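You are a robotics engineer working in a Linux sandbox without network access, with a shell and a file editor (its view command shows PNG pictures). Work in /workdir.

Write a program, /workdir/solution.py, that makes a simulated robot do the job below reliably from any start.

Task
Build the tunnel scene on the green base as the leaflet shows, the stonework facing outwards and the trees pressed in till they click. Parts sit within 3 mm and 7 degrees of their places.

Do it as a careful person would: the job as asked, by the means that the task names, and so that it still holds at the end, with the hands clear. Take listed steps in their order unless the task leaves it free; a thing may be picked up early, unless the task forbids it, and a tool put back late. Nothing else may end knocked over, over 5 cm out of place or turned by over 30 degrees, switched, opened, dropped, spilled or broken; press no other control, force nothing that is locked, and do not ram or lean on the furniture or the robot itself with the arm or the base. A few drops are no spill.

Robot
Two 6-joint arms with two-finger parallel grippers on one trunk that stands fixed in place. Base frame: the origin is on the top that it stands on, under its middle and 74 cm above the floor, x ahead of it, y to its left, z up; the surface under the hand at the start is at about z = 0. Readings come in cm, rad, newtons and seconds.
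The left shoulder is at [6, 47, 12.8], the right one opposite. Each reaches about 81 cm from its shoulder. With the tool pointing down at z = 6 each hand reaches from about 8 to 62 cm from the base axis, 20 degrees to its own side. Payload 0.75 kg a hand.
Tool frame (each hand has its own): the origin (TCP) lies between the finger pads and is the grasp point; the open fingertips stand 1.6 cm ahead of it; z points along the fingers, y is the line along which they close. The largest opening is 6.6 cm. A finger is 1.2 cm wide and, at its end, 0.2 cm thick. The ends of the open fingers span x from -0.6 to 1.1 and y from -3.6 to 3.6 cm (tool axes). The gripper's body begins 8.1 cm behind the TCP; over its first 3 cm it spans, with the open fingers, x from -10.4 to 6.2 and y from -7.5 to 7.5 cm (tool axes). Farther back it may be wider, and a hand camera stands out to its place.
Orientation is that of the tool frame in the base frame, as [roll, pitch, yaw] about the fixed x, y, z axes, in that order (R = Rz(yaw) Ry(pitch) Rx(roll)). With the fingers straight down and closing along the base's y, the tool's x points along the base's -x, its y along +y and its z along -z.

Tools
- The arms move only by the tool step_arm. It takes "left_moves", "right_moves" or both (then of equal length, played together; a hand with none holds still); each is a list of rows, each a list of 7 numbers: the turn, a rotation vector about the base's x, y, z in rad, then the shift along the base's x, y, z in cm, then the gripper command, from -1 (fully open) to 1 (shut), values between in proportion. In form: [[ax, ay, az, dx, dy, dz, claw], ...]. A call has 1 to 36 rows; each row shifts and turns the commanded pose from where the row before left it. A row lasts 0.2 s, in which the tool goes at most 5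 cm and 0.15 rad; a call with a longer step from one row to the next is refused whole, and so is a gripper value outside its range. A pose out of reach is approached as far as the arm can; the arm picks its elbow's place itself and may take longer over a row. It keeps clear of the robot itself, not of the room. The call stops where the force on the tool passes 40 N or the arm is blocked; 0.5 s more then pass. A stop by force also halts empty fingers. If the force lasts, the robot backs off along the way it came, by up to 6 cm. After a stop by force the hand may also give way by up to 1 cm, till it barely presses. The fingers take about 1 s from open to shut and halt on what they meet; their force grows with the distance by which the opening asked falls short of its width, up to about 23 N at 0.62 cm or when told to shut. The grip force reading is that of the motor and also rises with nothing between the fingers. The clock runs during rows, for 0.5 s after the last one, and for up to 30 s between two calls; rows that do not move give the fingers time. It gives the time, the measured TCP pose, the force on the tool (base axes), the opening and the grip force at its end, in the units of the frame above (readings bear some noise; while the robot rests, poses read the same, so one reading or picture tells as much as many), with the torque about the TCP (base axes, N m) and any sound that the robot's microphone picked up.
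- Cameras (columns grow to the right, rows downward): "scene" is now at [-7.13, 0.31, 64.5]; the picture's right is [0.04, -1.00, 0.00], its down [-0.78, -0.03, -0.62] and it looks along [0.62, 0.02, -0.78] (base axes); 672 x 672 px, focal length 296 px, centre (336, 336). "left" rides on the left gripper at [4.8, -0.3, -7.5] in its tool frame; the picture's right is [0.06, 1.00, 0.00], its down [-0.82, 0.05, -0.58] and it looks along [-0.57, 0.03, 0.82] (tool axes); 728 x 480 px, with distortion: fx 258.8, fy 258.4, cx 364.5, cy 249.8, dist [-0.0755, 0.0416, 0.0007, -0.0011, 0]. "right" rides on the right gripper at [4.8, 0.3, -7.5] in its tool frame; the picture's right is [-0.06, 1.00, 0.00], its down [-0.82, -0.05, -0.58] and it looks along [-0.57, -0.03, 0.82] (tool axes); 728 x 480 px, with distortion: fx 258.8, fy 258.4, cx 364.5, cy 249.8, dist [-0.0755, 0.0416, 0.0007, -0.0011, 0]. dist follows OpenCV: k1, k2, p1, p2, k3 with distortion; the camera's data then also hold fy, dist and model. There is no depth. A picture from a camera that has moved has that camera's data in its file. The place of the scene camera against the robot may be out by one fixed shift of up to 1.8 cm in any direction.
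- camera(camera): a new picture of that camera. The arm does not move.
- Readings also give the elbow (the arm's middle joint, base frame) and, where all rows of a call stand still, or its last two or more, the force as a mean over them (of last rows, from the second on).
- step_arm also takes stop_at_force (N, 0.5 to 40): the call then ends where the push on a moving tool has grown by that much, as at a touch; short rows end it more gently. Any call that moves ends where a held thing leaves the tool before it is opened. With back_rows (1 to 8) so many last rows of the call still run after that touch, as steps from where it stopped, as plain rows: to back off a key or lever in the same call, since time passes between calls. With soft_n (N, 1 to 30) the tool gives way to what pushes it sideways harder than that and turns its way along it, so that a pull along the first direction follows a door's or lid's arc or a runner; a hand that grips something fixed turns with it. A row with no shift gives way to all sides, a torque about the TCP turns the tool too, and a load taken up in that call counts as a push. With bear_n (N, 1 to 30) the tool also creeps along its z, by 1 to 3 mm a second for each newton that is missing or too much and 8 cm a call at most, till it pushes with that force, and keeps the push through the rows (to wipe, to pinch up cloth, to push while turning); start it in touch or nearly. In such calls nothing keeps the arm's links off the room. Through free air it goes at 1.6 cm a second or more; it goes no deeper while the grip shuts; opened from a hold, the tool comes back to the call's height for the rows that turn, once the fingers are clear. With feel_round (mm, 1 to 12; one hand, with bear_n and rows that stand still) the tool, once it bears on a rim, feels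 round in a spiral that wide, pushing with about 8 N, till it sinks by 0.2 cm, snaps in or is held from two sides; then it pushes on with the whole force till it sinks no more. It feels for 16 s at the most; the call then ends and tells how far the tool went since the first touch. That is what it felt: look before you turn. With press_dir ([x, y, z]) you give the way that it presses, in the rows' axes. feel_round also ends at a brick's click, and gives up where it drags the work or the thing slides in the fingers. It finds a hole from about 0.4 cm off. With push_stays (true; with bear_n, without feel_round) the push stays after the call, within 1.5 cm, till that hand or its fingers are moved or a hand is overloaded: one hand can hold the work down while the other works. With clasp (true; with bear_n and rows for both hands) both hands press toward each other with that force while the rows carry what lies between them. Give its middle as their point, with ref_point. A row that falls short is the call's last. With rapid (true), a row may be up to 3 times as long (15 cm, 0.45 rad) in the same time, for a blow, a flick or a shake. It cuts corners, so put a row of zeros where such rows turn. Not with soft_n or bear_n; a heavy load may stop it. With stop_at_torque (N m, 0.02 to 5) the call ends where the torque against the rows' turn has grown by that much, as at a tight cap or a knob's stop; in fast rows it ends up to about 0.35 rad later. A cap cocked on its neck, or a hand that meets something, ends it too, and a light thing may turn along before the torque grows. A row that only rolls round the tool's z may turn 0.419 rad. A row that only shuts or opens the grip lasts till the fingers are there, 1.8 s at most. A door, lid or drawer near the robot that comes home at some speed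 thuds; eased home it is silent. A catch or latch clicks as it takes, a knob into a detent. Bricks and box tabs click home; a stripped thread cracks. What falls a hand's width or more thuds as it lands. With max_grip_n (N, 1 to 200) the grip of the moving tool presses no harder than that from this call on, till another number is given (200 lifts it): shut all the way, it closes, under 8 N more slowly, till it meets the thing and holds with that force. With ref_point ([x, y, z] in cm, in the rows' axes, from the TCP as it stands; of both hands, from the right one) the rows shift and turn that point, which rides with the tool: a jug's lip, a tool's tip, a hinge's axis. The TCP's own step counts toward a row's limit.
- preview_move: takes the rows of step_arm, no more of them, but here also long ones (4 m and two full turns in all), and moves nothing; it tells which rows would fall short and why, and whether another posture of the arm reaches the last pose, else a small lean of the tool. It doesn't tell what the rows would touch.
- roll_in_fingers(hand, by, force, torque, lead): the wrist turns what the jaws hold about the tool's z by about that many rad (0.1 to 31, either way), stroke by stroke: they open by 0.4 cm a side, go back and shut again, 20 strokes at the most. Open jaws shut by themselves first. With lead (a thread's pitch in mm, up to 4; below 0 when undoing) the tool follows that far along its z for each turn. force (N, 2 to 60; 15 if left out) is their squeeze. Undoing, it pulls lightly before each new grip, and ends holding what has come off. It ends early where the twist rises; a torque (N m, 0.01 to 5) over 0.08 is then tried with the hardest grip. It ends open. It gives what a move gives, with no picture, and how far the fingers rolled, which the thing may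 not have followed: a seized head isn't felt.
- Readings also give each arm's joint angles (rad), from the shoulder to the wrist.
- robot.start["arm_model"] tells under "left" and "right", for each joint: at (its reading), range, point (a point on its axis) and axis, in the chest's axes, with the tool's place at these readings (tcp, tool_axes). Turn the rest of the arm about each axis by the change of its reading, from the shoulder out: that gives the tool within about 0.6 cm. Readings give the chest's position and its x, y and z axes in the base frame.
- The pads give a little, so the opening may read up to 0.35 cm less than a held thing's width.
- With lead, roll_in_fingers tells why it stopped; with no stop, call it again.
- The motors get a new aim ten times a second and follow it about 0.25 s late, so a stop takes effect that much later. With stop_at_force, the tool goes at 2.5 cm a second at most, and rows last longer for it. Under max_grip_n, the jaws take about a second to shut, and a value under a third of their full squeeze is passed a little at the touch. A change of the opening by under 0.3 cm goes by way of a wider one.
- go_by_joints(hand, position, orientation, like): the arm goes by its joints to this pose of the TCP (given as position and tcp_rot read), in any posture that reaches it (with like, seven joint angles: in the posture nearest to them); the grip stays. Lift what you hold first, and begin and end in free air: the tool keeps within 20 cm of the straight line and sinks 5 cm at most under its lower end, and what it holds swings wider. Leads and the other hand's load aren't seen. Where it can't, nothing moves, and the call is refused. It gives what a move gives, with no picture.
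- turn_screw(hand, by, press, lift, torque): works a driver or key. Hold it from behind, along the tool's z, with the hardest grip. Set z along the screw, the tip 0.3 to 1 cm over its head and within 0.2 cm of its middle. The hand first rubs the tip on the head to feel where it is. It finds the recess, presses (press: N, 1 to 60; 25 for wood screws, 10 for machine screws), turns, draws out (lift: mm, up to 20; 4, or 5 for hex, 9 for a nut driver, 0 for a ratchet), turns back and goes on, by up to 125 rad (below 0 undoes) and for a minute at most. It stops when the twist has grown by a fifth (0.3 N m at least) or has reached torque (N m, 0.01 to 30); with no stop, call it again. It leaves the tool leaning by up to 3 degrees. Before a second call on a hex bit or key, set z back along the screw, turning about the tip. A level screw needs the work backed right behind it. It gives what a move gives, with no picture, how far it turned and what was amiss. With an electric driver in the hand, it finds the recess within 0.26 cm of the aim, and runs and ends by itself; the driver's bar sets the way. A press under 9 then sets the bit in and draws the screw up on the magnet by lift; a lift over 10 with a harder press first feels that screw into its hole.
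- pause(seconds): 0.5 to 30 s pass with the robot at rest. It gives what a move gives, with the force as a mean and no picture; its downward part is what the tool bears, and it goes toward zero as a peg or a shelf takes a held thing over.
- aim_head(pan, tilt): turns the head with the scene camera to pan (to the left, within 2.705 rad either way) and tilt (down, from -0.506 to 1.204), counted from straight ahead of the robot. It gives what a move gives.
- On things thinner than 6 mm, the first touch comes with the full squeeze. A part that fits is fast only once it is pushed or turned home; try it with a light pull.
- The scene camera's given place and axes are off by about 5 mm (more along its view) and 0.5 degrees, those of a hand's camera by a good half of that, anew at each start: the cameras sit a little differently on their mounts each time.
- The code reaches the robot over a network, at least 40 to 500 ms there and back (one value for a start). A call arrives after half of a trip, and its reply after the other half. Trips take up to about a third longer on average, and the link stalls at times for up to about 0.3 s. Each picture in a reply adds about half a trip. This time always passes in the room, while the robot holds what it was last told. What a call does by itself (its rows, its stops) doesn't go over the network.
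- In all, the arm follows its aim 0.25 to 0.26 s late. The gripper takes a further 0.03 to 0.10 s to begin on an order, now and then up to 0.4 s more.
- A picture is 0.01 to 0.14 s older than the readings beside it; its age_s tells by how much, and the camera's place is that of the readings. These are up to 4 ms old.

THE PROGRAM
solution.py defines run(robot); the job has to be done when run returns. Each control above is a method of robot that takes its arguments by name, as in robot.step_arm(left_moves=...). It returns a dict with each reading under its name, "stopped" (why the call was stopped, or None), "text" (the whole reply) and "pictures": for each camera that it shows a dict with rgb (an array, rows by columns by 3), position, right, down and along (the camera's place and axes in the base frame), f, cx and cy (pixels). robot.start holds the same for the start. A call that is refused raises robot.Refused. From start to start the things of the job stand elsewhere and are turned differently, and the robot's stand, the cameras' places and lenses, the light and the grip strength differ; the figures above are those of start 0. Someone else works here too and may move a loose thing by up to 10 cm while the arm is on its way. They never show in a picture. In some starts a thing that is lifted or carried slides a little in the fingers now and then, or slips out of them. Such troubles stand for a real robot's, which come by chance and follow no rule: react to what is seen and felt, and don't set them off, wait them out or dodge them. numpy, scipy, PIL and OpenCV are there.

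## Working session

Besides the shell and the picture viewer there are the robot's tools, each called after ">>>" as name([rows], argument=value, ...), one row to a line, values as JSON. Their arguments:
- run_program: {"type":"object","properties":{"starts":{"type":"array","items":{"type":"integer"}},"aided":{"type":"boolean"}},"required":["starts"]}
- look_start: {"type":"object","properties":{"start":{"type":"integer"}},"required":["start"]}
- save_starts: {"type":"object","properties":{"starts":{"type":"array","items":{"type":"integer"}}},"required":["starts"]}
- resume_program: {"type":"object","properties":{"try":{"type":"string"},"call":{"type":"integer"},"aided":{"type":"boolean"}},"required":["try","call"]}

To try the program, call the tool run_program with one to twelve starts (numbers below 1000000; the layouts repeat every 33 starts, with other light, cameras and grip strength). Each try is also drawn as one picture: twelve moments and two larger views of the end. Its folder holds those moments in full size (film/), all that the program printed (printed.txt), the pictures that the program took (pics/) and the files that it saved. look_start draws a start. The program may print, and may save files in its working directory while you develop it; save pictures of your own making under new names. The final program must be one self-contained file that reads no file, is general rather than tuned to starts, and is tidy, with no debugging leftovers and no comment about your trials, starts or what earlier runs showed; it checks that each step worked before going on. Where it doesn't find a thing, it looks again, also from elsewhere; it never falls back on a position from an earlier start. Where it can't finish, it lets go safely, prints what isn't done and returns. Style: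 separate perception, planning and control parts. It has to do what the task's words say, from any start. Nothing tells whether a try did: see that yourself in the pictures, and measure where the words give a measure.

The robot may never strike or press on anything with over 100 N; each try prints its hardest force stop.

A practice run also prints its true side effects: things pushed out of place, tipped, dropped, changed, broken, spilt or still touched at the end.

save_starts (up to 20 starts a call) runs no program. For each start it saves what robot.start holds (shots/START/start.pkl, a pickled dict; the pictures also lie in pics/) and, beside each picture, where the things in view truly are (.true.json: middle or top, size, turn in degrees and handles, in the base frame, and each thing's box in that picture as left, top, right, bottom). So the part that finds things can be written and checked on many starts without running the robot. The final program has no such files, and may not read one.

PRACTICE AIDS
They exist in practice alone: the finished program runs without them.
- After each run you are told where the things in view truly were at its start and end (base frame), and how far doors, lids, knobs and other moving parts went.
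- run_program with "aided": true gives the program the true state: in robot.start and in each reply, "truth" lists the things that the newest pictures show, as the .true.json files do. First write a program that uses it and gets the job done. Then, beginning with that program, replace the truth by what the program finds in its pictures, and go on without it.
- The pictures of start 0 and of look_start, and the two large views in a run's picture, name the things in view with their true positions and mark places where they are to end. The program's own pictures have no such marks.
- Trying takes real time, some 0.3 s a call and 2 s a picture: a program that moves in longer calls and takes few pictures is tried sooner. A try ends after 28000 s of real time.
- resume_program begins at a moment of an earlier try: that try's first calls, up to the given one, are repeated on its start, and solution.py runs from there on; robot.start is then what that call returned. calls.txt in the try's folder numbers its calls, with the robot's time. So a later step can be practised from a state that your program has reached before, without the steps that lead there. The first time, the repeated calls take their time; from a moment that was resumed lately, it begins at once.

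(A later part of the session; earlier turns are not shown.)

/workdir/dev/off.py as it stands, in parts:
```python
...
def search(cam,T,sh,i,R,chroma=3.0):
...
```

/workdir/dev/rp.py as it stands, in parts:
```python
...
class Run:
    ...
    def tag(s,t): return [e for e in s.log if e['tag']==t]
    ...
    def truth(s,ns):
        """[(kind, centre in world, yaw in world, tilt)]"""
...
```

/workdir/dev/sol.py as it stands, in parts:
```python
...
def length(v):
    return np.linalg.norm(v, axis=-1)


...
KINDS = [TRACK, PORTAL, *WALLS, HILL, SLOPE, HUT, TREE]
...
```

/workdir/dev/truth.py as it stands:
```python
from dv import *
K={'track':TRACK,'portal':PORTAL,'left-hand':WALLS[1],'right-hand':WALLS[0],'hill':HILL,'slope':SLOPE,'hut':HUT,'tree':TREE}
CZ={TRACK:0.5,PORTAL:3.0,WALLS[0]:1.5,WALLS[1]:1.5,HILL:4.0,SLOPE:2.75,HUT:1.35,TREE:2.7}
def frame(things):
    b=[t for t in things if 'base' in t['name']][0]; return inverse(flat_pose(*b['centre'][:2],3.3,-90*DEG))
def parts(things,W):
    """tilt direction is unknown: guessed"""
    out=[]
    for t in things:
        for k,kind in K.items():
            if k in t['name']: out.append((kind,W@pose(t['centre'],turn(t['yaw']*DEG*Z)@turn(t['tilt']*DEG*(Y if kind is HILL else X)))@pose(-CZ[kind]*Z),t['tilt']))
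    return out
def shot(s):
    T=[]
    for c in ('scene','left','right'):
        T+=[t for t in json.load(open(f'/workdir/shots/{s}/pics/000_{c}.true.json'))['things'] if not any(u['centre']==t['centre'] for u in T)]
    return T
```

View /workdir/v/a.png

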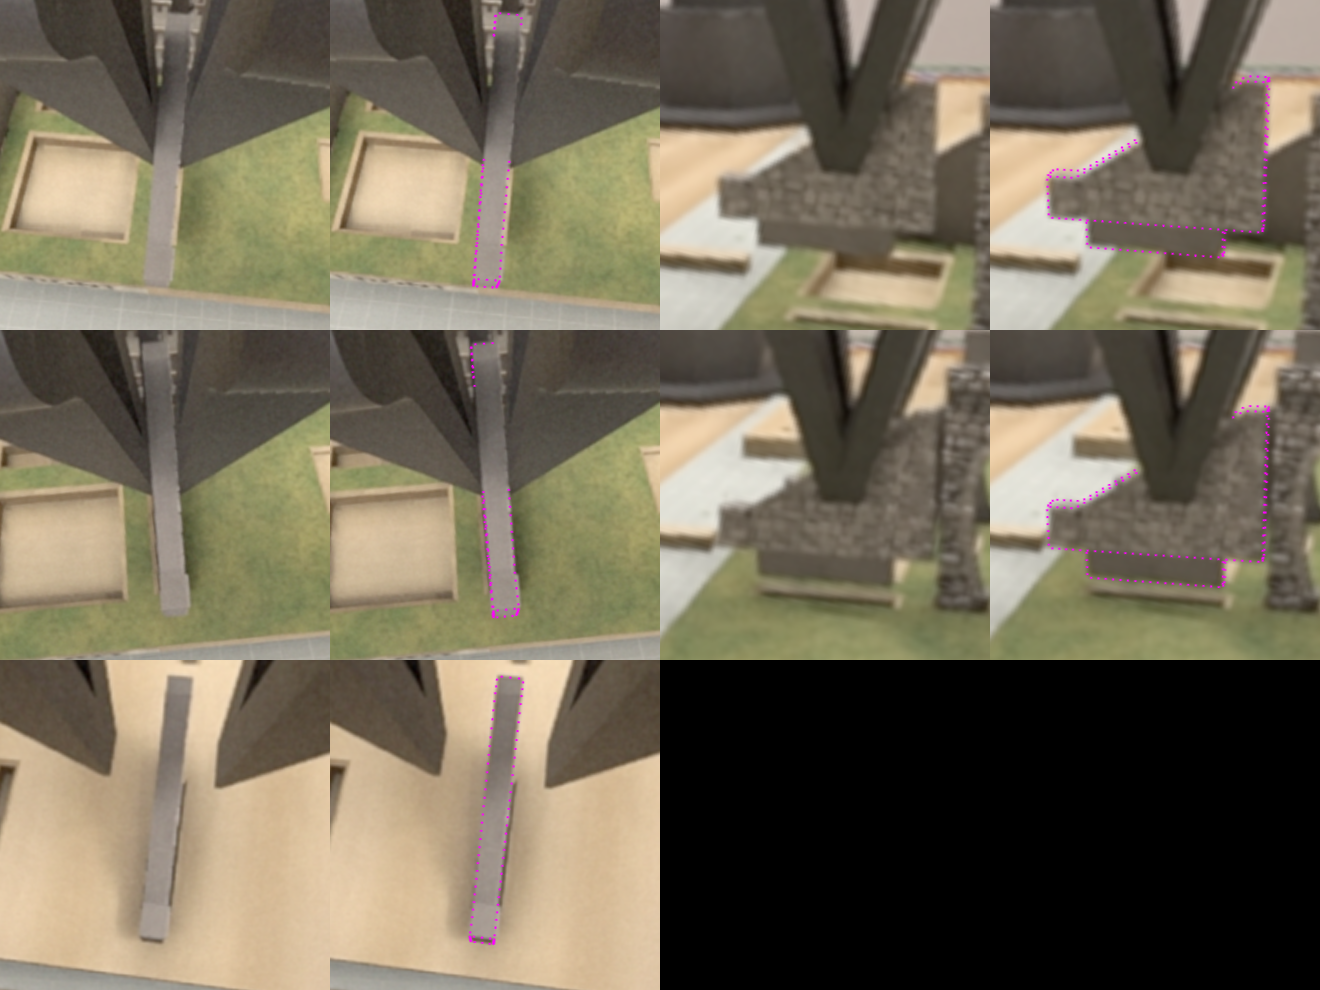

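```bash
cd /workdir/dev && cat > tr.py <<'E'
"""tr.py run t0 t1: trace with the truth beside each measure"""
from rp import *
import re
np.set_printoptions(precision=1)
R=Run(sys.argv[1]); t0,t1=map(float,sys.argv[2:4]); M={str(e['pics']):e for e in R.tag('measure')}
for l in open(R.dir+'/trace.txt'):
    if not t0<=float(l[:5])<=t1 or (' pic ' in l and len(sys.argv)<5): continue
    l=re.sub(r'\s+',' ',l).replace('array','')
    m=re.search(r'measure (.*?) (\[[\d, ]+\])',l)
    if m and R.W is not None:
        e=[e for e in R.tag('measure') if str(e['pics'])==m[2] and KINDS[e['world']['parts'][e['part']][0]].name==m[1]][0]; k,T,_=e['world']['parts'][e['part']]; L=[t for t in R.truth(e['pics']) if t[0] is KINDS[k]]
        l=re.sub(r'spill.*ext \d+','',l)
        if L: t=min(L,key=lambda t:length(t[1]-T[:3,3])); l+=' TRUE %s y%d t%d'%(t[1]-CZ[t[0]]*Z,t[2],t[3])
    print(l[:170])
E
python tr.py 011_10 350 612
```

```text
 354 measure portal [55, 56] agr 0.73 sup 0.54  [-0.01 -0.05 0.03 -0.09 0. 0.02]  TRUE [3.6 0.  2.7] y90 t0
 363 trim 5 [-0.04 -0.03 -0.11 -0.09 -0.16 -0.07] 
 368 lower True 3 [-0.08 -0.04 -0.15] [-4.5, 8.7, -2.7] 
 368 measure portal [57, 58] agr 0.68 sup 0.59  [-0.03 0.01 0.04 0.06 0.43 0.08]  TRUE [3.4 0.  1.2] y90 t0
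 378 trim 6 [ 0.02 0.01 -0.02 -0.09 -0.3 -0.05] 
 384 lower False 2 [0.13 0.06 0.59] [-3.0, 3.9, 2.8] 
 384 measure portal [59, 60] agr 0.64 sup 0.59  [-0.07 -0.07 -0.05 -0.34 0.47 -0.08]  TRUE [3.5 0.1 0.6] y90 t1
 384 SETBACK the portal hasn't gone in 
 386 plan portal [3.4 0. ] ('left', 0, 'from', ([-24.5 , 3.92, -1.07]), 'to', ([3.41, 0.01, 0.01]), 'tilt 8', 'call', 182) 
 396 measure portal [61, 62] agr 0.72 sup 0.38  [-0.01 0.01 0.02 -0.13 0.12 0.26]  TRUE [3.4 0.1 2.7] y90 t0
 398 trim 1 [-0.03 -0.04 -0.09 0.23 -0.07 -0.15] 
 404 lower True 3 [-0.11 -0.03 -0.09] [-4.7, 9.0, -3.3] 
 404 measure portal [63, 64] agr 0.73 sup 0.52  [ 0.03 -0. 0.03 -0.1 -0.12 0.06]  TRUE [3.3 0.  1.2] y90 t0
 406 trim 1 [-0.01 0.04 -0.02 0.16 0.15 -0.04] 
 413 lower False 3 [-0.03 0.01 0.47] [-5.8, 10.0, -1.2] 
 413 measure portal [65, 66] agr 0.69 sup 0.55  [-0.04 -0.06 -0.03 -0.49 0.38 0.08]  TRUE [3.4 0.  0.4] y90 t0
 417 grip left 2.1 2.11 
 419 measure portal [67, 68] agr 0.70 sup 0.68  [ 0.09 0.02 -0.49 0.31 -0.28 -0.16]  TRUE [3.4 0.  0. ] y90 t0
 428 plan portal [-3.4 0. ] ('left', 0, 'from', ([-24.5 , 8.89, -1.07]), 'to', ([-3.39, 0.01, 0.01]), 'tilt 0', 'call', 208) 
 430 grip left 2.1 2.11 
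 434 measure portal [70] agr 0.78 sup 0.87  [-0.03 -0.02 0.02 -0.3 0.2 -0.08]  TRUE [-24.5   8.9  -1. ] y0 t0
 439 trim 3 [ 0.04 0.02 0.05 0.47 -0.09 -0. ] 
 442 trim 1 [ 0.04 0.01 0.07 0.09 -0.48 0.04] 
 444 grip left 0 0.51 
 455 measure portal [71, 72] agr 0.68 sup 0.55  [-0.09 0.02 0.01 0.05 0.72 -0.15]  TRUE [-3.5 -0.1  2.7] y-90 t0
 461 trim 3 [ 0.01 0.03 -0.09 -0.29 -0.27 0.26] 
 465 lower True 2 [0.06 0.11 0.13] [0.8, -1.2, -0.5] 
 465 measure portal [73, 74] agr 0.68 sup 0.54  [ 0.05 0.05 0.01 0.28 -0.07 0.06]  TRUE [-3.2  0.1  1.4] y-90 t1
 471 trim 4 [-0. -0.02 -0.14 -0.01 -0.13 -0.04] 
 478 lower True 3 [0.02 0.08 0.03] [-2.1, 3.6, -0.2] 
 478 measure portal [75, 76] agr 0.69 sup 0.51  [ 0.02 -0.05 -0.02 -0.29 -0.45 0.04]  TRUE [-3.4  0.   0.1] y-90 t0
 482 grip left 2.1 2.11 
 484 measure portal [77, 78] agr 0.70 sup 0.78  [ 0.11 -0.03 -0.09 0.44 8.16 -0.1 ]  TRUE [-2.9  0.   0. ] y-90 t8
 484 SETBACK the portal doesn't sit right 
 493 plan portal [-3.4 0. ] ('left', 6, 'from', ([-3.27, 0.02, -0.05]), 'to', ([-3.38, 0.01, 0.01]), 'tilt 53', 'call', 247) 
 495 grip left 2.5 2.5 
 499 measure portal [80] agr 0.66 sup 0.82  [ 0.04 -0.03 0.01 -0.2 -0.33 0.31]  TRUE [-2.9  0.   0. ] y-90 t8
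 503 trim 2 [-0.06 0.01 0.04 0.1 -0.09 -0.04] 
 505 trim 0 [-0. -0.03 0.09 0.17 0.16 -0.24] 
 506 grip left 0 0.9 
 515 measure portal [81, 82] agr 0.69 sup 0.69  [-0.09 -0.3 0.32 -4.15 0.3 -0.09]  TRUE [-3.3  0.   3. ] y270 t4
 521 trim 3 [ 0.06 -0.03 0.15 0.01 -0.41 0.03] 
 524 lower True 2 [-0.08 -0.04 -0.14] [1.2, -0.3, -2.0] 
 524 measure portal [83, 84] agr 0.70 sup 0.75  [ 0.01 0.03 0.03 -0.43 0.11 -0.11]  TRUE [-3.5  0.1  1.2] y270 t1
 530 trim 3 [-0.02 0.02 0.01 0.13 0.18 0.25] 
 538 lower True 4 [ 0.14 0.01 -0.09] [2.8, -0.5, 1.9] 
 538 measure portal [85, 86] agr 0.67 sup 0.74  [-0.08 -0.02 0.04 -0.04 1.83 0. ]  TRUE [-3.3  0.   0. ] y-90 t2
 542 grip left 2.5 2.46 
 544 measure portal [87, 88] agr 0.66 sup 0.76  [-0.02 0. -0.02 0.13 6.67 0.01]  TRUE [-2.9  0.   0. ] y-90 t8
 544 SETBACK the portal doesn't sit right 
 554 plan portal [-3.4 0. ] ('left', 6, 'from', ([-3.29, 0.04, -0.03]), 'to', ([-3.39, 0.01, 0.01]), 'tilt 53', 'call', 284) 
 556 grip left 2.5 2.46 
 560 measure portal [90] agr 0.63 sup 0.80  [ 0.05 0. 0. 0.02 -0.55 -0. ]  TRUE [-2.9  0.   0. ] y-90 t8
 564 trim 2 [-0.03 -0.02 -0.05 -0.18 0.83 -0.04] 
 566 trim 0 [ 0.04 0.03 0.11 0.17 -0.06 0.02] 
 567 grip left 0 0.9 
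 576 measure portal [91, 92] agr 0.72 sup 0.73  [-0.07 -0.27 0.36 -4.26 -0.31 -0.3 ]  TRUE [-3.4 -0.1  2.9] y270 t4
 582 trim 3 [-0.03 -0. 0.2 0.28 -0.14 -0.01] 
 585 lower True 2 [-0.07 -0.07 0.05] [0.2, -0.3, 0.0] 
 585 measure portal [93, 94] agr 0.69 sup 0.77  [ 0.04 -0.01 0.02 -0.32 0.07 0.08]  TRUE [-3.4  0.   1.3] y270 t0
 588 trim 1 [ 0.05 0.05 -0.05 0.06 -0.23 0.11] 
 596 lower True 4 [ 0.02 0.05 -0.03] [2.4, -0.4, 0.7] 
 596 measure portal [95, 96] agr 0.68 sup 0.78  [ 0.03 -0.02 0.03 -0.44 -0.47 0.1 ]  TRUE [-3.4  0.1  0. ] y270 t0
 600 grip left 2.5 2.54 
 602 measure portal [97, 98] agr 0.68 sup 0.82  [-0. 0.01 0.01 0.11 -1.99 0.15]  TRUE [-3.6  0.   0. ] y270 t2
 612 plan right-hand wall [3.4 7.58] ('left', 0, 'from', ([-20.48, -6.05, -1.06]), 'to', ([3.4 , 7.6 , 0.01]), 'tilt 7', 'call', 319) 
```

```bash
cd /workdir && wc -l src/*.py dev/hooks.py && ls dev runs
```

```text
   255 src/a_geometry.py
   185 src/b_kit.py
    93 src/c_body.py
   300 src/d_perception.py
   424 src/e_parts.py
   319 src/f_planning.py
   200 src/g_control.py
   238 src/h_job.py
    71 dev/hooks.py
  2085 total
dev:
an1.py
an_motor.py
an_motor2.py
dv.py
e1.py
e2.py
e3.py
e4.py
e5.py
e6.py
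ed.py
exlib.py
hooks.py
kcal.py
kin.py
load.py
mk.sh
models0.py
models1.py
mont.py
off.py
old_control.py
rp.py
sol.py
t1.py
t10.py
t11.py
t12.py
t13.py
t14.py
t15.py
t16.py
t17.py
t18.py
t19.py
t2.py
t20.py
t21.py
t22.py
t23.py
t24.py
t25.py
t26.py
t27.py
t28.py
t29.py
t3.py
t30.py
t31.py
t32.py
t4.py
t5.py
t6.py
t7.py
t8.py
t9.py
tr.py
truth.py
v1.py
x_stock.py

runs:
003_start4
004_start4
005_start23
005_start7
005_start9
006_start1
006_start18
006_start21
006_start28
007_start13
007_start2
007_start22
008_start100
008_start101
009_start0
009_start1
010_start0
010_start10
010_start15
011_start10
011_start15
011_start2
```

```bash
cd /workdir && cat src/a_geometry.py src/b_kit.py
```

```text
"""Builds the short tunnel scene with two arms.

Units are cm and rad. A pose is a 4 x 4 matrix. The file has six parts: geometry, the kit as
the leaflet shows it, the robot's body, perception, planning, and control with the job itself.
"""
import os
from collections import Counter
from dataclasses import dataclass, replace
from functools import cache
from itertools import islice, product

os.environ.setdefault("OPENBLAS_NUM_THREADS", "1")

import cv2
import numpy as np
from scipy.spatial import ConvexHull
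from scipy.spatial.transform import Rotation

cv2.setNumThreads(1)

# ======================================================================================
# Geometry
# ======================================================================================

X, Y, Z = np.eye(3)
DEG = np.pi / 180
ORIGIN = np.eye(4)
RANDOM = np.random.default_rng(0)


def length(v):
    return np.linalg.norm(v, axis=-1)


def unit(v):
    return v / np.maximum(length(v), 1e-12)[..., None]


def turn(rotvec):
    return Rotation.from_rotvec(np.reshape(rotvec, (-1, 3))).as_matrix().reshape(np.shape(rotvec) + (3,))


def rotvec(matrix):
    return Rotation.from_matrix(matrix).as_rotvec()


def swing(a, b):
    """The shortest rotation that takes the direction a to b."""
    return turn(unit(np.cross(a, b)) * np.arctan2(length(np.cross(a, b)), a @ b))


def pose(position=(0, 0, 0), rotation=np.eye(3)):
    """One pose, or a stack of them where positions or rotations come in a stack."""
    T = np.zeros(np.broadcast_shapes(np.shape(position)[:-1], rotation.shape[:-2]) + (4, 4))
    T[..., :3, :3], T[..., :3, 3], T[..., 3, 3] = rotation, position, 1
    return T


def flat_pose(x, y, z=0.0, yaw=0.0):
    return pose((x, y, z), turn(yaw * Z))


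def inverse(T):
    back = np.swapaxes(T[..., :3, :3], -1, -2)
    return pose(-(back @ T[..., :3, 3:])[..., 0], back)


def apply(T, points):
    """The points carried by a pose, or by each of a stack of poses."""
    moved = np.asarray(points) @ np.swapaxes(T[..., :3, :3], -1, -2)
    return moved + (T[..., None, :3, 3] if np.ndim(points) > 1 else T[..., :3, 3])


def shifted(T, shift):
    return pose(T[..., :3, 3] + shift, T[..., :3, :3])


def nudged(T, step):
    """T shifted by step[:3] and turned about its own origin by step[3:], both in outer axes."""
    return pose(T[..., :3, 3] + step[..., :3], turn(step[..., 3:]) @ T[..., :3, :3])


def gap(A, B):
    """The step that nudges pose B onto pose A."""
    return np.concatenate([A[..., :3, 3] - B[..., :3, 3], rotvec((A @ inverse(B))[..., :3, :3])], -1)


def between(A, B, count):
    """So many poses on the straight way from A to B, ending with B."""
    return nudged(A, np.linspace(0, 1, count + 1)[1:, None] * gap(B, A))


def skew(v):
    return np.array([[0, -v[2], v[1]], [v[2], 0, -v[0]], [-v[1], v[0], 0]])


def grid(xs, ys, z):
    return np.stack(np.broadcast_arrays(xs[None, :], ys[:, None], z), -1)


def box(x, y, z):
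    """Corners of a box; each side is (low, high), or a half width about zero."""
    x, y, z = ((-s, s) if np.isscalar(s) else s for s in (x, y, z))
    return np.array([(a, b, c) for a in x for b in y for c in z], float)


def prism(outline, axis, half):
    """Corners of a flat outline drawn out both ways along an axis."""
    return np.vstack([np.insert(np.array(outline, float), axis, s, axis=1) for s in (-half, half)])


def lathe(profile, centre=(0, 0), sides=12):
    """Corners of a round body with the given (radius, height) rings."""
    angles = np.arange(sides) * 2 * np.pi / sides
    return np.array([(centre[0] + r * np.cos(a), centre[1] + r * np.sin(a), z)
                     for r, z in profile for a in angles])


def rectangle(x, y, half_x, half_y, z=0.0):
    return np.array([(x + a * half_x, y + b * half_y, z) for a, b in ((-1, -1), (1, -1), (1, 1), (-1, 1))])


class Shape:
    """A rigid body made of convex pieces, each (material, corners).

    Marks are level outlines on its top, each (material that lies around it, corners).
    """

    def __init__(self, pieces, marks=(), spacing=0.25):
        self.materials = np.array([material for material, _ in pieces])
        self.corners = np.vstack([corners for _, corners in pieces])
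        hulls = [ConvexHull(corners) for _, corners in pieces]
        planes = [np.unique(hull.equations.round(6), axis=0) for hull in hulls]
        self.planes = np.vstack(planes).astype(np.float32)
        self.first_plane = np.cumsum([0] + [len(p) for p in planes[:-1]])
        self.middle, self.half = (self.corners.min(0) + self.corners.max(0)) / 2, np.ptp(self.corners, axis=0) / 2
        self.radius = length(self.corners - self.middle).max()
        self.hulls, self.marks = hulls, marks
        self._sample_edges(hulls, marks, spacing)
        probes = np.vstack([self.corners, self.points[~self.marked]])
        self.probes = probes[np.unique(np.round(probes / spacing), axis=0, return_index=True)[1]]

    def _sample_edges(self, hulls, marks, spacing):
        """Spreads points along all edges, each with its direction, its two faces and its material."""
        edges = []
        for piece, hull in enumerate(hulls):
            for face, neighbours in enumerate(hull.neighbors):
                for k, other in enumerate(neighbours):
                    left, right = hull.equations[face, :3], hull.equations[other, :3]
                    if other > face and left @ right < 0.9995:
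                        a, b = hull.points[np.delete(hull.simplices[face], k)]
                        ends = (a, b) if np.cross(left, right) @ (b - a) > 0 else (b, a)
                        edges.append((*ends, left, right, self.materials[piece], piece))
        for material, corners in marks:
            edges += [(corners[k], corners[k - 1], Z, Z, material, -1) for k in range(len(corners))]
        a, b, left, right, material, piece = (np.array(column) for column in zip(*edges))
        lengths = length(b - a)
        counts = np.maximum(1, np.round(lengths / spacing)).astype(int)
        edge = np.repeat(np.arange(len(edges)), counts)
        points = a[edge] + np.concatenate([(np.arange(n) + 0.5) / n for n in counts])[:, None] * (b - a)[edge]
        tangents, left, right, piece = unit(b - a)[edge], left[edge], right[edge], piece[edge]
        others = (np.arange(len(hulls)) != piece[:, None]) & (piece[:, None] >= 0)

        def buried(offsets):
            return ((self.piece_distances(points + offsets) < 0) & others).any(1)

        # Where a face lies against another piece, the surface runs on like its mirror image.
        left_joined = buried(0.012 * left - 0.04 * np.cross(tangents, left))[:, None]
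        right_joined = buried(0.012 * right + 0.04 * np.cross(tangents, right))[:, None]
        overlap = 2 * np.vecdot(left, right)[:, None]
        left, right = np.where(left_joined, right - overlap * left, left), np.where(right_joined, left - overlap * right, right)
        keep = ~(buried(0.04 * np.cross(tangents, left) - 0.012 * left) | buried(0.01 * unit(left + right))
                 | buried(-0.04 * np.cross(tangents, right) - 0.012 * right))
        self.points, self.tangents, self.left, self.right = points[keep], tangents[keep], left[keep], right[keep]
        self.material, self.marked = material[edge][keep], piece[keep] < 0
        self.lengths = (lengths / counts)[edge][keep]
        self.sharp = np.vecdot(self.left, self.right) < 0.7

    def piece_distances(self, points):
        heights = np.asarray(points, np.float32) @ self.planes[:, :3].T + self.planes[:, 3]
        return np.maximum.reduceat(heights, self.first_plane, axis=-1)

    def distance(self, points):
        """Signed distance of points from the surface; near corners it errs on the low side."""
        return self.piece_distances(points).min(-1)

    def on_marked_top(self, points):
        """Which points lie on the material that the marks bound."""
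        inside = np.zeros(len(points), bool)
        for _, corners in self.marks:
            sides = np.cross(corners - np.roll(corners, 1, 0), Z)
            heights = points @ sides.T - (corners * sides).sum(1)
            inside ^= (heights > 0).all(1) | (heights < 0).all(1)
        return inside & (abs(points[:, 2] - corners[0, 2]) < 0.02)

    def cast(self, eye, rays):
        """For rays from one point: the multiple of each at which it enters (inf: never), and the material."""
        reach, material = np.full(len(rays), np.inf), np.full(len(rays), -1)
        toward = self.middle - eye
        near = np.flatnonzero(toward @ toward - np.maximum(rays @ toward, 0) ** 2 / (rays ** 2 @ np.ones(3))
                              < self.radius ** 2)
        with np.errstate(divide="ignore", invalid="ignore"):
            height = (self.planes[:, :3] @ eye + self.planes[:, 3]).astype(np.float32)[:, None]
            for start in range(0, len(near), 2000):
                chosen = near[start:start + 2000]
                climb = self.planes[:, :3] @ rays[chosen].T.astype(np.float32)
                crossing = -height / climb
                enter = np.maximum.reduceat(np.where(climb < 0, crossing, 0), self.first_plane)
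                leave = np.minimum.reduceat(np.where(climb >= 0, crossing, np.inf), self.first_plane)
                enter[~(enter < leave)] = np.inf
                reach[chosen], material[chosen] = enter.min(0), self.materials[enter.argmin(0)]
        hit = np.flatnonzero(np.isfinite(reach))
        if self.marks:
            material[hit[self.on_marked_top(eye + reach[hit, None] * rays[hit])]] = self.marks[0][0]
        return reach, np.where(np.isfinite(reach), material, -1)


def cast(solids, eye, rays):
    """The multiple of each ray at which it first meets one of the (shape, pose) pairs, and the material there."""
    reach, material = np.full(len(rays), np.inf), np.full(len(rays), -1)
    for shape, T in solids:
        hit, found = shape.cast((eye - T[:3, 3]) @ T[:3, :3], rays @ T[:3, :3])
        material = np.where(hit < reach, found, material)
        reach = np.minimum(hit, reach)
    return reach, material


def clearance(links, solids, enough, hopeless=-np.inf):
    """How far some (shape, stack of poses) pairs keep from the solids at each of their poses, up to `enough`.

    A distance that is known to be below `hopeless` isn't worked out any further.
    """
    least = np.full(len(links[0][1]), float(enough))

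    def boxes_meet(outer, inner, relative):
        extents = abs(relative[..., :3, :3]) @ inner.half + outer.half + enough
        return (abs(apply(relative, inner.middle) - outer.middle) < extents).all(-1)

    def probe(outer, inner, relative, rows):
        points = relative[:, :3, :3] @ inner.probes.T + relative[:, :3, 3:]
        row, column = np.nonzero((abs(points - outer.middle[:, None]) < outer.half[:, None] + enough).all(1))
        np.minimum.at(least, rows[row], outer.distance(points[row, :, column]))

    middles, radii = np.reshape([apply(T, other.middle) for other, T in solids], (-1, 3)), [o.radius for o, _ in solids]
    for shape, poses in links:
        close = length(apply(poses, shape.middle)[:, None] - middles) - radii < shape.radius + enough
        for k in np.flatnonzero(close.any(0)):
            other, T = solids[k]
            there, back = inverse(T) @ poses, inverse(poses) @ T
            near = np.flatnonzero((least > hopeless) & boxes_meet(other, shape, there) & boxes_meet(shape, other, back))
            for start in range(0, len(near), 40):
                rows = near[start:start + 40]
                probe(other, shape, there[rows], rows)
                probe(shape, other, back[rows], rows)
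    return least


# ======================================================================================
# The kit, as the leaflet shows it
# ======================================================================================
# World frame: fixed to the work board, with its origin where the middle of the base's top
# belongs; x runs to the right, y to the back, z up. A seated part has z = 0 on the base's top.

WOOD, MAT, GRASS, STONE, TURF, LEAF, BARK, BRICK, SLATE, CREAM, ROBOT, MOTLEY = range(12)
TABLE_TOP, MAT_TOP, RACK_TOP, BATTEN_TOP = -3.3, -2.2, -1.0, -1.5
TAB = 0.8
BED_DEPTH, HUT_DEPTH = 0.3, 0.3
HUT_PLACE = (10.5, -6.2)
TREE_HOLES = ((12.0, 7.8), (-11.5, 7.5), (-10.5, -7.0))
SIDES = (1, -1)


def arch(material, outer, inner, axis, half):
    """The convex pieces of an arch whose right half lies between two lines of points."""
    return [(material, prism(np.array([outer[k], outer[k + 1], inner[k + 1], inner[k]]) * (side, 1), axis, half))
            for side in SIDES for k in range(len(outer) - 1)]


def base_shape():
    cuts = [rectangle(0, 0, 14.9, 2.7), rectangle(*HUT_PLACE, 1.7, 1.3), rectangle(0, 0, 15.1, 11)[::-1]]
    cuts += [lathe([(0.43, 0)], hole) for hole in TREE_HOLES]
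    for y in SIDES:
        cuts += [rectangle(0, 4.25 * y, 2.2, 0.6), rectangle(0, 7.7 * y, 2.2, 2.0)]
        for x in SIDES:
            cuts += [rectangle(3.4 * x, 4.0 * y, 0.425, 0.8), rectangle(3.4 * x, 7.58 * y, 0.425, 2.0)]
    return Shape([(WOOD, box(15.1, 11, (MAT_TOP, 0)))], [(GRASS, cut) for cut in cuts], spacing=0.4)


def board_shape():
    pieces = [(WOOD, box(33, (-18.6, 11.4), (TABLE_TOP, MAT_TOP))),
              (WOOD, box((-32.25, -17), (-16.1, 11), (MAT_TOP, RACK_TOP)))]
    pieces += [(WOOD, box(0.4, 2.5, (MAT_TOP, BATTEN_TOP)) + (x, -15.9, 0)) for x in (-4.5, 4.5, 19.5, 28.5)]
    return Shape(pieces, [(MAT, rectangle(0, -3.6, 33, 15, MAT_TOP)[::-1])], spacing=0.8)


def track_shape():
    sleepers = [(STONE, box(7.2, 0.82, (0.66, 0.78)) + (0, 1.27 * side, 0)) for side in SIDES]
    return Shape([(STONE, box(7.25, 2.49, (0, 0.66)))] + sleepers, spacing=0.3)


def portal_shape():
    outer = [(4.65, 0), (4.65, 3.3), (4.65, 6.2), (2.2, 6.2), (0, 6.2)]
    inner = [(3.2, 0), (3.7, 3.3), (3.45, 4.15), (2.2, 4.95), (0, 5.25)]
    tabs = [(STONE, box(0.6, 0.22, (-TAB, 0)) + (4 * side, 0, 0)) for side in SIDES]
    return Shape(arch(STONE, outer, inner, 1, 0.3) + tabs + [(STONE, box(2.2, 0.3, (6.2, 6.8)))])


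def wall_shape(high_end):
    pieces = [box((-2.8, -2.05), 0.3, (0, 1.15)), box(1.8, 0.22, (-TAB, 0)),
              prism([(-2.05, 0), (-2.05, 1.15), (2.25, 3.85), (2.8, 3.85), (2.8, 0)], 1, 0.3)]
    return Shape([(STONE, corners * (high_end, 1, 1)) for corners in pieces], spacing=0.2)


def hill_shape():
    outer = [(4.8, 0), (4.8, 4.8), (4.66, 6.0), (4.05, 7.16), (2.95, 8.05), (1.54, 8.6), (0, 8.77)]
    inner = [(3.88, 0), (3.88, 3.3), (3.56, 3.87), (3.07, 4.41), (2.27, 4.89), (1.21, 5.22), (0, 5.34)]
    tabs = [(TURF, box(2, 0.4, (-TAB, 0)) + (0, 4.25 * side, 0)) for side in SIDES]
    bushes = [(LEAF, lathe([(0.55, -0.05), (0.3, 0.28)], sides=6) @ turn(-0.2 * y * X).T + (x, y, z))
              for x, y, z in ((1.6, -3.6, 7.55), (-1.45, -2.8, 8.1), (0.2, -0.9, 8.67), (-1.2, 2.3, 8.3), (1.4, 3.3, 7.8))]
    return Shape(arch(TURF, outer, inner, 0, 2.88) + tabs + bushes, spacing=0.3)


def slope_shape():
    wedge = prism([(-2.8, 0), (-2.8, 0.76), (1.49, 3.83), (2.8, 4.47), (2.8, 0)], 0, 2.88)
    rock = lathe([(0.67, 2.0), (1.29, 3.4), (1.36, 4.5), (1.0, 5.6), (0.47, 6.25)], sides=10) * (1, 0.8, 1)
    return Shape([(TURF, wedge), (TURF, box(2, 1.8, (-TAB, 0))), (STONE, rock - 0.2 * Y)])


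def hut_shape():
    return Shape([(BRICK, box(1.5, 1.1, (0, 1.9))), (SLATE, prism([(-1.2, 1.9), (1.2, 1.9), (0, 2.7)], 0, 1.6)),
                  (BRICK, box((0.92, 1.3), (0.3, 0.68), (2.1, 3.1))),
                  (CREAM, box((-1.15, -0.4), (-1.12, -1.0), (0.05, 1.5)))], spacing=0.15)


def tree_shape():
    crown = [(0.4, 1.35), (0.93, 2.0), (1.25, 2.8), (1.33, 3.8), (1.24, 4.8), (0.92, 5.6), (0.3, 6.2)]
    return Shape([(BARK, lathe([(0.25, -TAB), (0.25, 1.5)], sides=10)), (LEAF, lathe(crown)),
                  (BARK, lathe([(0.67, -0.03), (0.66, 0.1), (0.26, 0.5)], sides=10))], spacing=0.15)


BASE, BOARD = base_shape(), board_shape()
TABLE = Shape([(WOOD, box(72, (-45, 33), (TABLE_TOP - 10, TABLE_TOP)))], spacing=100)
CABLES = Shape([(MOTLEY, box((-73, -59.5), (-40, 31), (TABLE_TOP, TABLE_TOP + 2)))], spacing=100)
ROOM_WALLS = [Shape([(MOTLEY, box(x, y, (-10, 60)))], spacing=100)
              for x, y in (((-90, -73), 60), ((71.5, 90), 60), (90, (33, 50)))]
LEAFLET = Shape([(MOTLEY, prism([(14.9, TABLE_TOP), (35.8, 21.2), (45, TABLE_TOP)], 0, 23))], spacing=3)


@dataclass(eq=False)
class Grip:
    """A way to hold a part: the point between the pads, the line along which they close and the width there."""
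    point: tuple
    axis: np.ndarray
    width: float
    cost: float = 0.0
    beyond: float = 0.25  # how far the fingertips reach past the point


@dataclass(eq=False)
class Kind:
    """One sort of part."""
    name: str
    shape: Shape
    seats: list  # its poses on the base, in the order in which they are filled
    depth: float  # how far it sinks into a seat
    way_in: list  # the offsets from a seat, in its own axes, through which it comes down to the seat's mouth
    grips: list
    rests: list  # those of its axes that may point up when it is put down on a flat place
    perches: list = ()  # its poses in the rack or on the battens
    symmetry: int = 1  # in how many turns about its z it is the same
    pattern: tuple = None  # points on its patterned face, and the way through to the plain face
    clicks: bool = False


def track_kind():
    return Kind("track", track_shape(), [flat_pose(-7.45 * side, 0, -BED_DEPTH) for side in SIDES], BED_DEPTH,
                way_in=[(0, 0, 2.0), (0, 0, BED_DEPTH)],
                grips=[Grip((x, 0, 0.35), Y, 4.98, abs(x)) for x in (0, -1.5, 1.5)],
                rests=[Z], perches=[flat_pose(x, -15.9, BATTEN_TOP) for x in (0, 24)], symmetry=2,
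                pattern=(grid(np.arange(-6.5, 6.6, 0.23), np.array([-1.6, -1.2, 1.2, 1.6]), 0.78), -0.78 * Z))


def portal_kind():
    places = [(0, 5.8, 0)] + [(x * side, z, cost) for side in SIDES for x, z, cost in ((1.4, 5.7, 1), (3.6, 5.2, 3))]
    face = [(x, -0.3, z) for x in np.arange(-4, 4.1, 0.25) for z in (5.55, 5.85)]
    face += [(4.15 * side, -0.3, z) for z in np.arange(1, 5.4, 0.2) for side in SIDES]
    return Kind("portal", portal_shape(), [flat_pose(3.4 * side, 0, 0, 90 * DEG * side) for side in SIDES], TAB,
                way_in=[(0, 0, 2.6), (0, 0, TAB)],
                grips=[Grip((x, 0, z), Y, 0.6, cost) for x, z, cost in places]
                + [Grip((4.15 * side, 0, 3.0), X, 1.0, 5, beyond=0.0) for side in SIDES],
                rests=[Y, -Y], perches=[flat_pose(-24.5, y, RACK_TOP, yaw) for y in (3.9, 8.9) for yaw in (0, np.pi)],
                pattern=(np.array(face), 0.6 * Y))


def wall_kind(name, high_end):
    places = (0.5, 1.4, 0), (-0.3, 1.2, 0.2), (-1.2, 0.95, 0.8), (1.5, 2.0, 0.8)
    face = [(x * high_end, -0.3, z) for x in np.arange(-1.6, 2.4, 0.25) for z in np.arange(0.5, 1.7 + 0.6 * x, 0.25)]
    return Kind(name, wall_shape(high_end),
                [flat_pose(-3.4 * high_end * side, 7.58 * side, 0, -90 * DEG * high_end * side) for side in SIDES], TAB,
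                way_in=[(-0.9 * high_end, 0, 2.6), (-0.04 * high_end, 0, TAB)],
                grips=[Grip((x * high_end, 0, z), Y, 0.6, cost) for x, z, cost in places]
                + [Grip((0, 0, 0.7), X, 5.6, 5, beyond=0.0)],
                rests=[Y, -Y], pattern=(np.array(face), 0.6 * Y),
                perches=[flat_pose(x, y, RACK_TOP, yaw) for x, y, yaw in product((-28.5, -20.5), (-6.1, -1.1), (0, np.pi))])


def hill_kind():
    grips = [Grip((0, 0, 7.55), X, 5.76)]
    for side in SIDES:
        grips += [Grip((0, 1.5 * side, 7.55), X, 5.76, 1.5), Grip((0, 3.7 * side, 5.4), X, 5.76, 3),
                  Grip((1.6 * side, 0, 7.05), Z, 3.5, 5)]
        grips += [Grip((2.1 * side, y, 1.6), Y, 0.92, 5) for y in (-4.34, 4.34)]
    return Kind("hill", hill_shape(), [flat_pose(0, 0)], TAB, way_in=[(0, 0, 8.6), (0, 0, 6.2), (0, 0, TAB)],
                grips=grips, rests=[Z, X, -X, Y, -Y])


def slope_kind():
    rock = [Grip((0, -0.2, 4.5), turn(yaw * Z) @ X, 2.3, 0.5 * np.sin(yaw), beyond=0.7)
            for yaw in np.arange(8) * np.pi / 8]
    return Kind("slope", slope_shape(), [flat_pose(0, 7.7, 0, np.pi), flat_pose(0, -7.7)], TAB,
                way_in=[(0, -1.0, 5.6), (0, -0.7, 3.7), (0, -0.04, TAB)],
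                grips=rock + [Grip((0, 0.8, 1.8), X, 5.76, 1)], rests=[Z, X, -X, -Y])


def hut_kind():
    return Kind("hut", hut_shape(), [flat_pose(*HUT_PLACE, -HUT_DEPTH)], HUT_DEPTH,
                way_in=[(0, 0, 2.0), (0, 0, HUT_DEPTH)],
                grips=[Grip((0, 0, 1.2), X, 3.05), Grip((0, 0, 1.2), Y, 2.3, 1)], rests=[Z, X, -X, Y, -Y])


def tree_kind():
    return Kind("tree", tree_shape(), [flat_pose(*hole) for hole in TREE_HOLES], TAB, way_in=[(0, 0, 2.6), (0, 0, TAB)],
                grips=[Grip((0, 0, 3.8), X, 2.55, beyond=0.9)], rests=[Y],
                perches=[flat_pose(x, -14, RACK_TOP) for x in (-30, -24.5, -19)], symmetry=24, clicks=True)


TRACK, PORTAL, HILL, SLOPE, HUT, TREE = track_kind(), portal_kind(), hill_kind(), slope_kind(), hut_kind(), tree_kind()
WALLS = wall_kind("right-hand wall", -1), wall_kind("left-hand wall", 1)
STEPS = [(kind, kind.seats[k]) for kinds in ((TRACK,), (PORTAL,), WALLS, (HILL,), (SLOPE,), (HUT,), (TREE,))
         for k in range(len(kinds[0].seats)) for kind in kinds]
```

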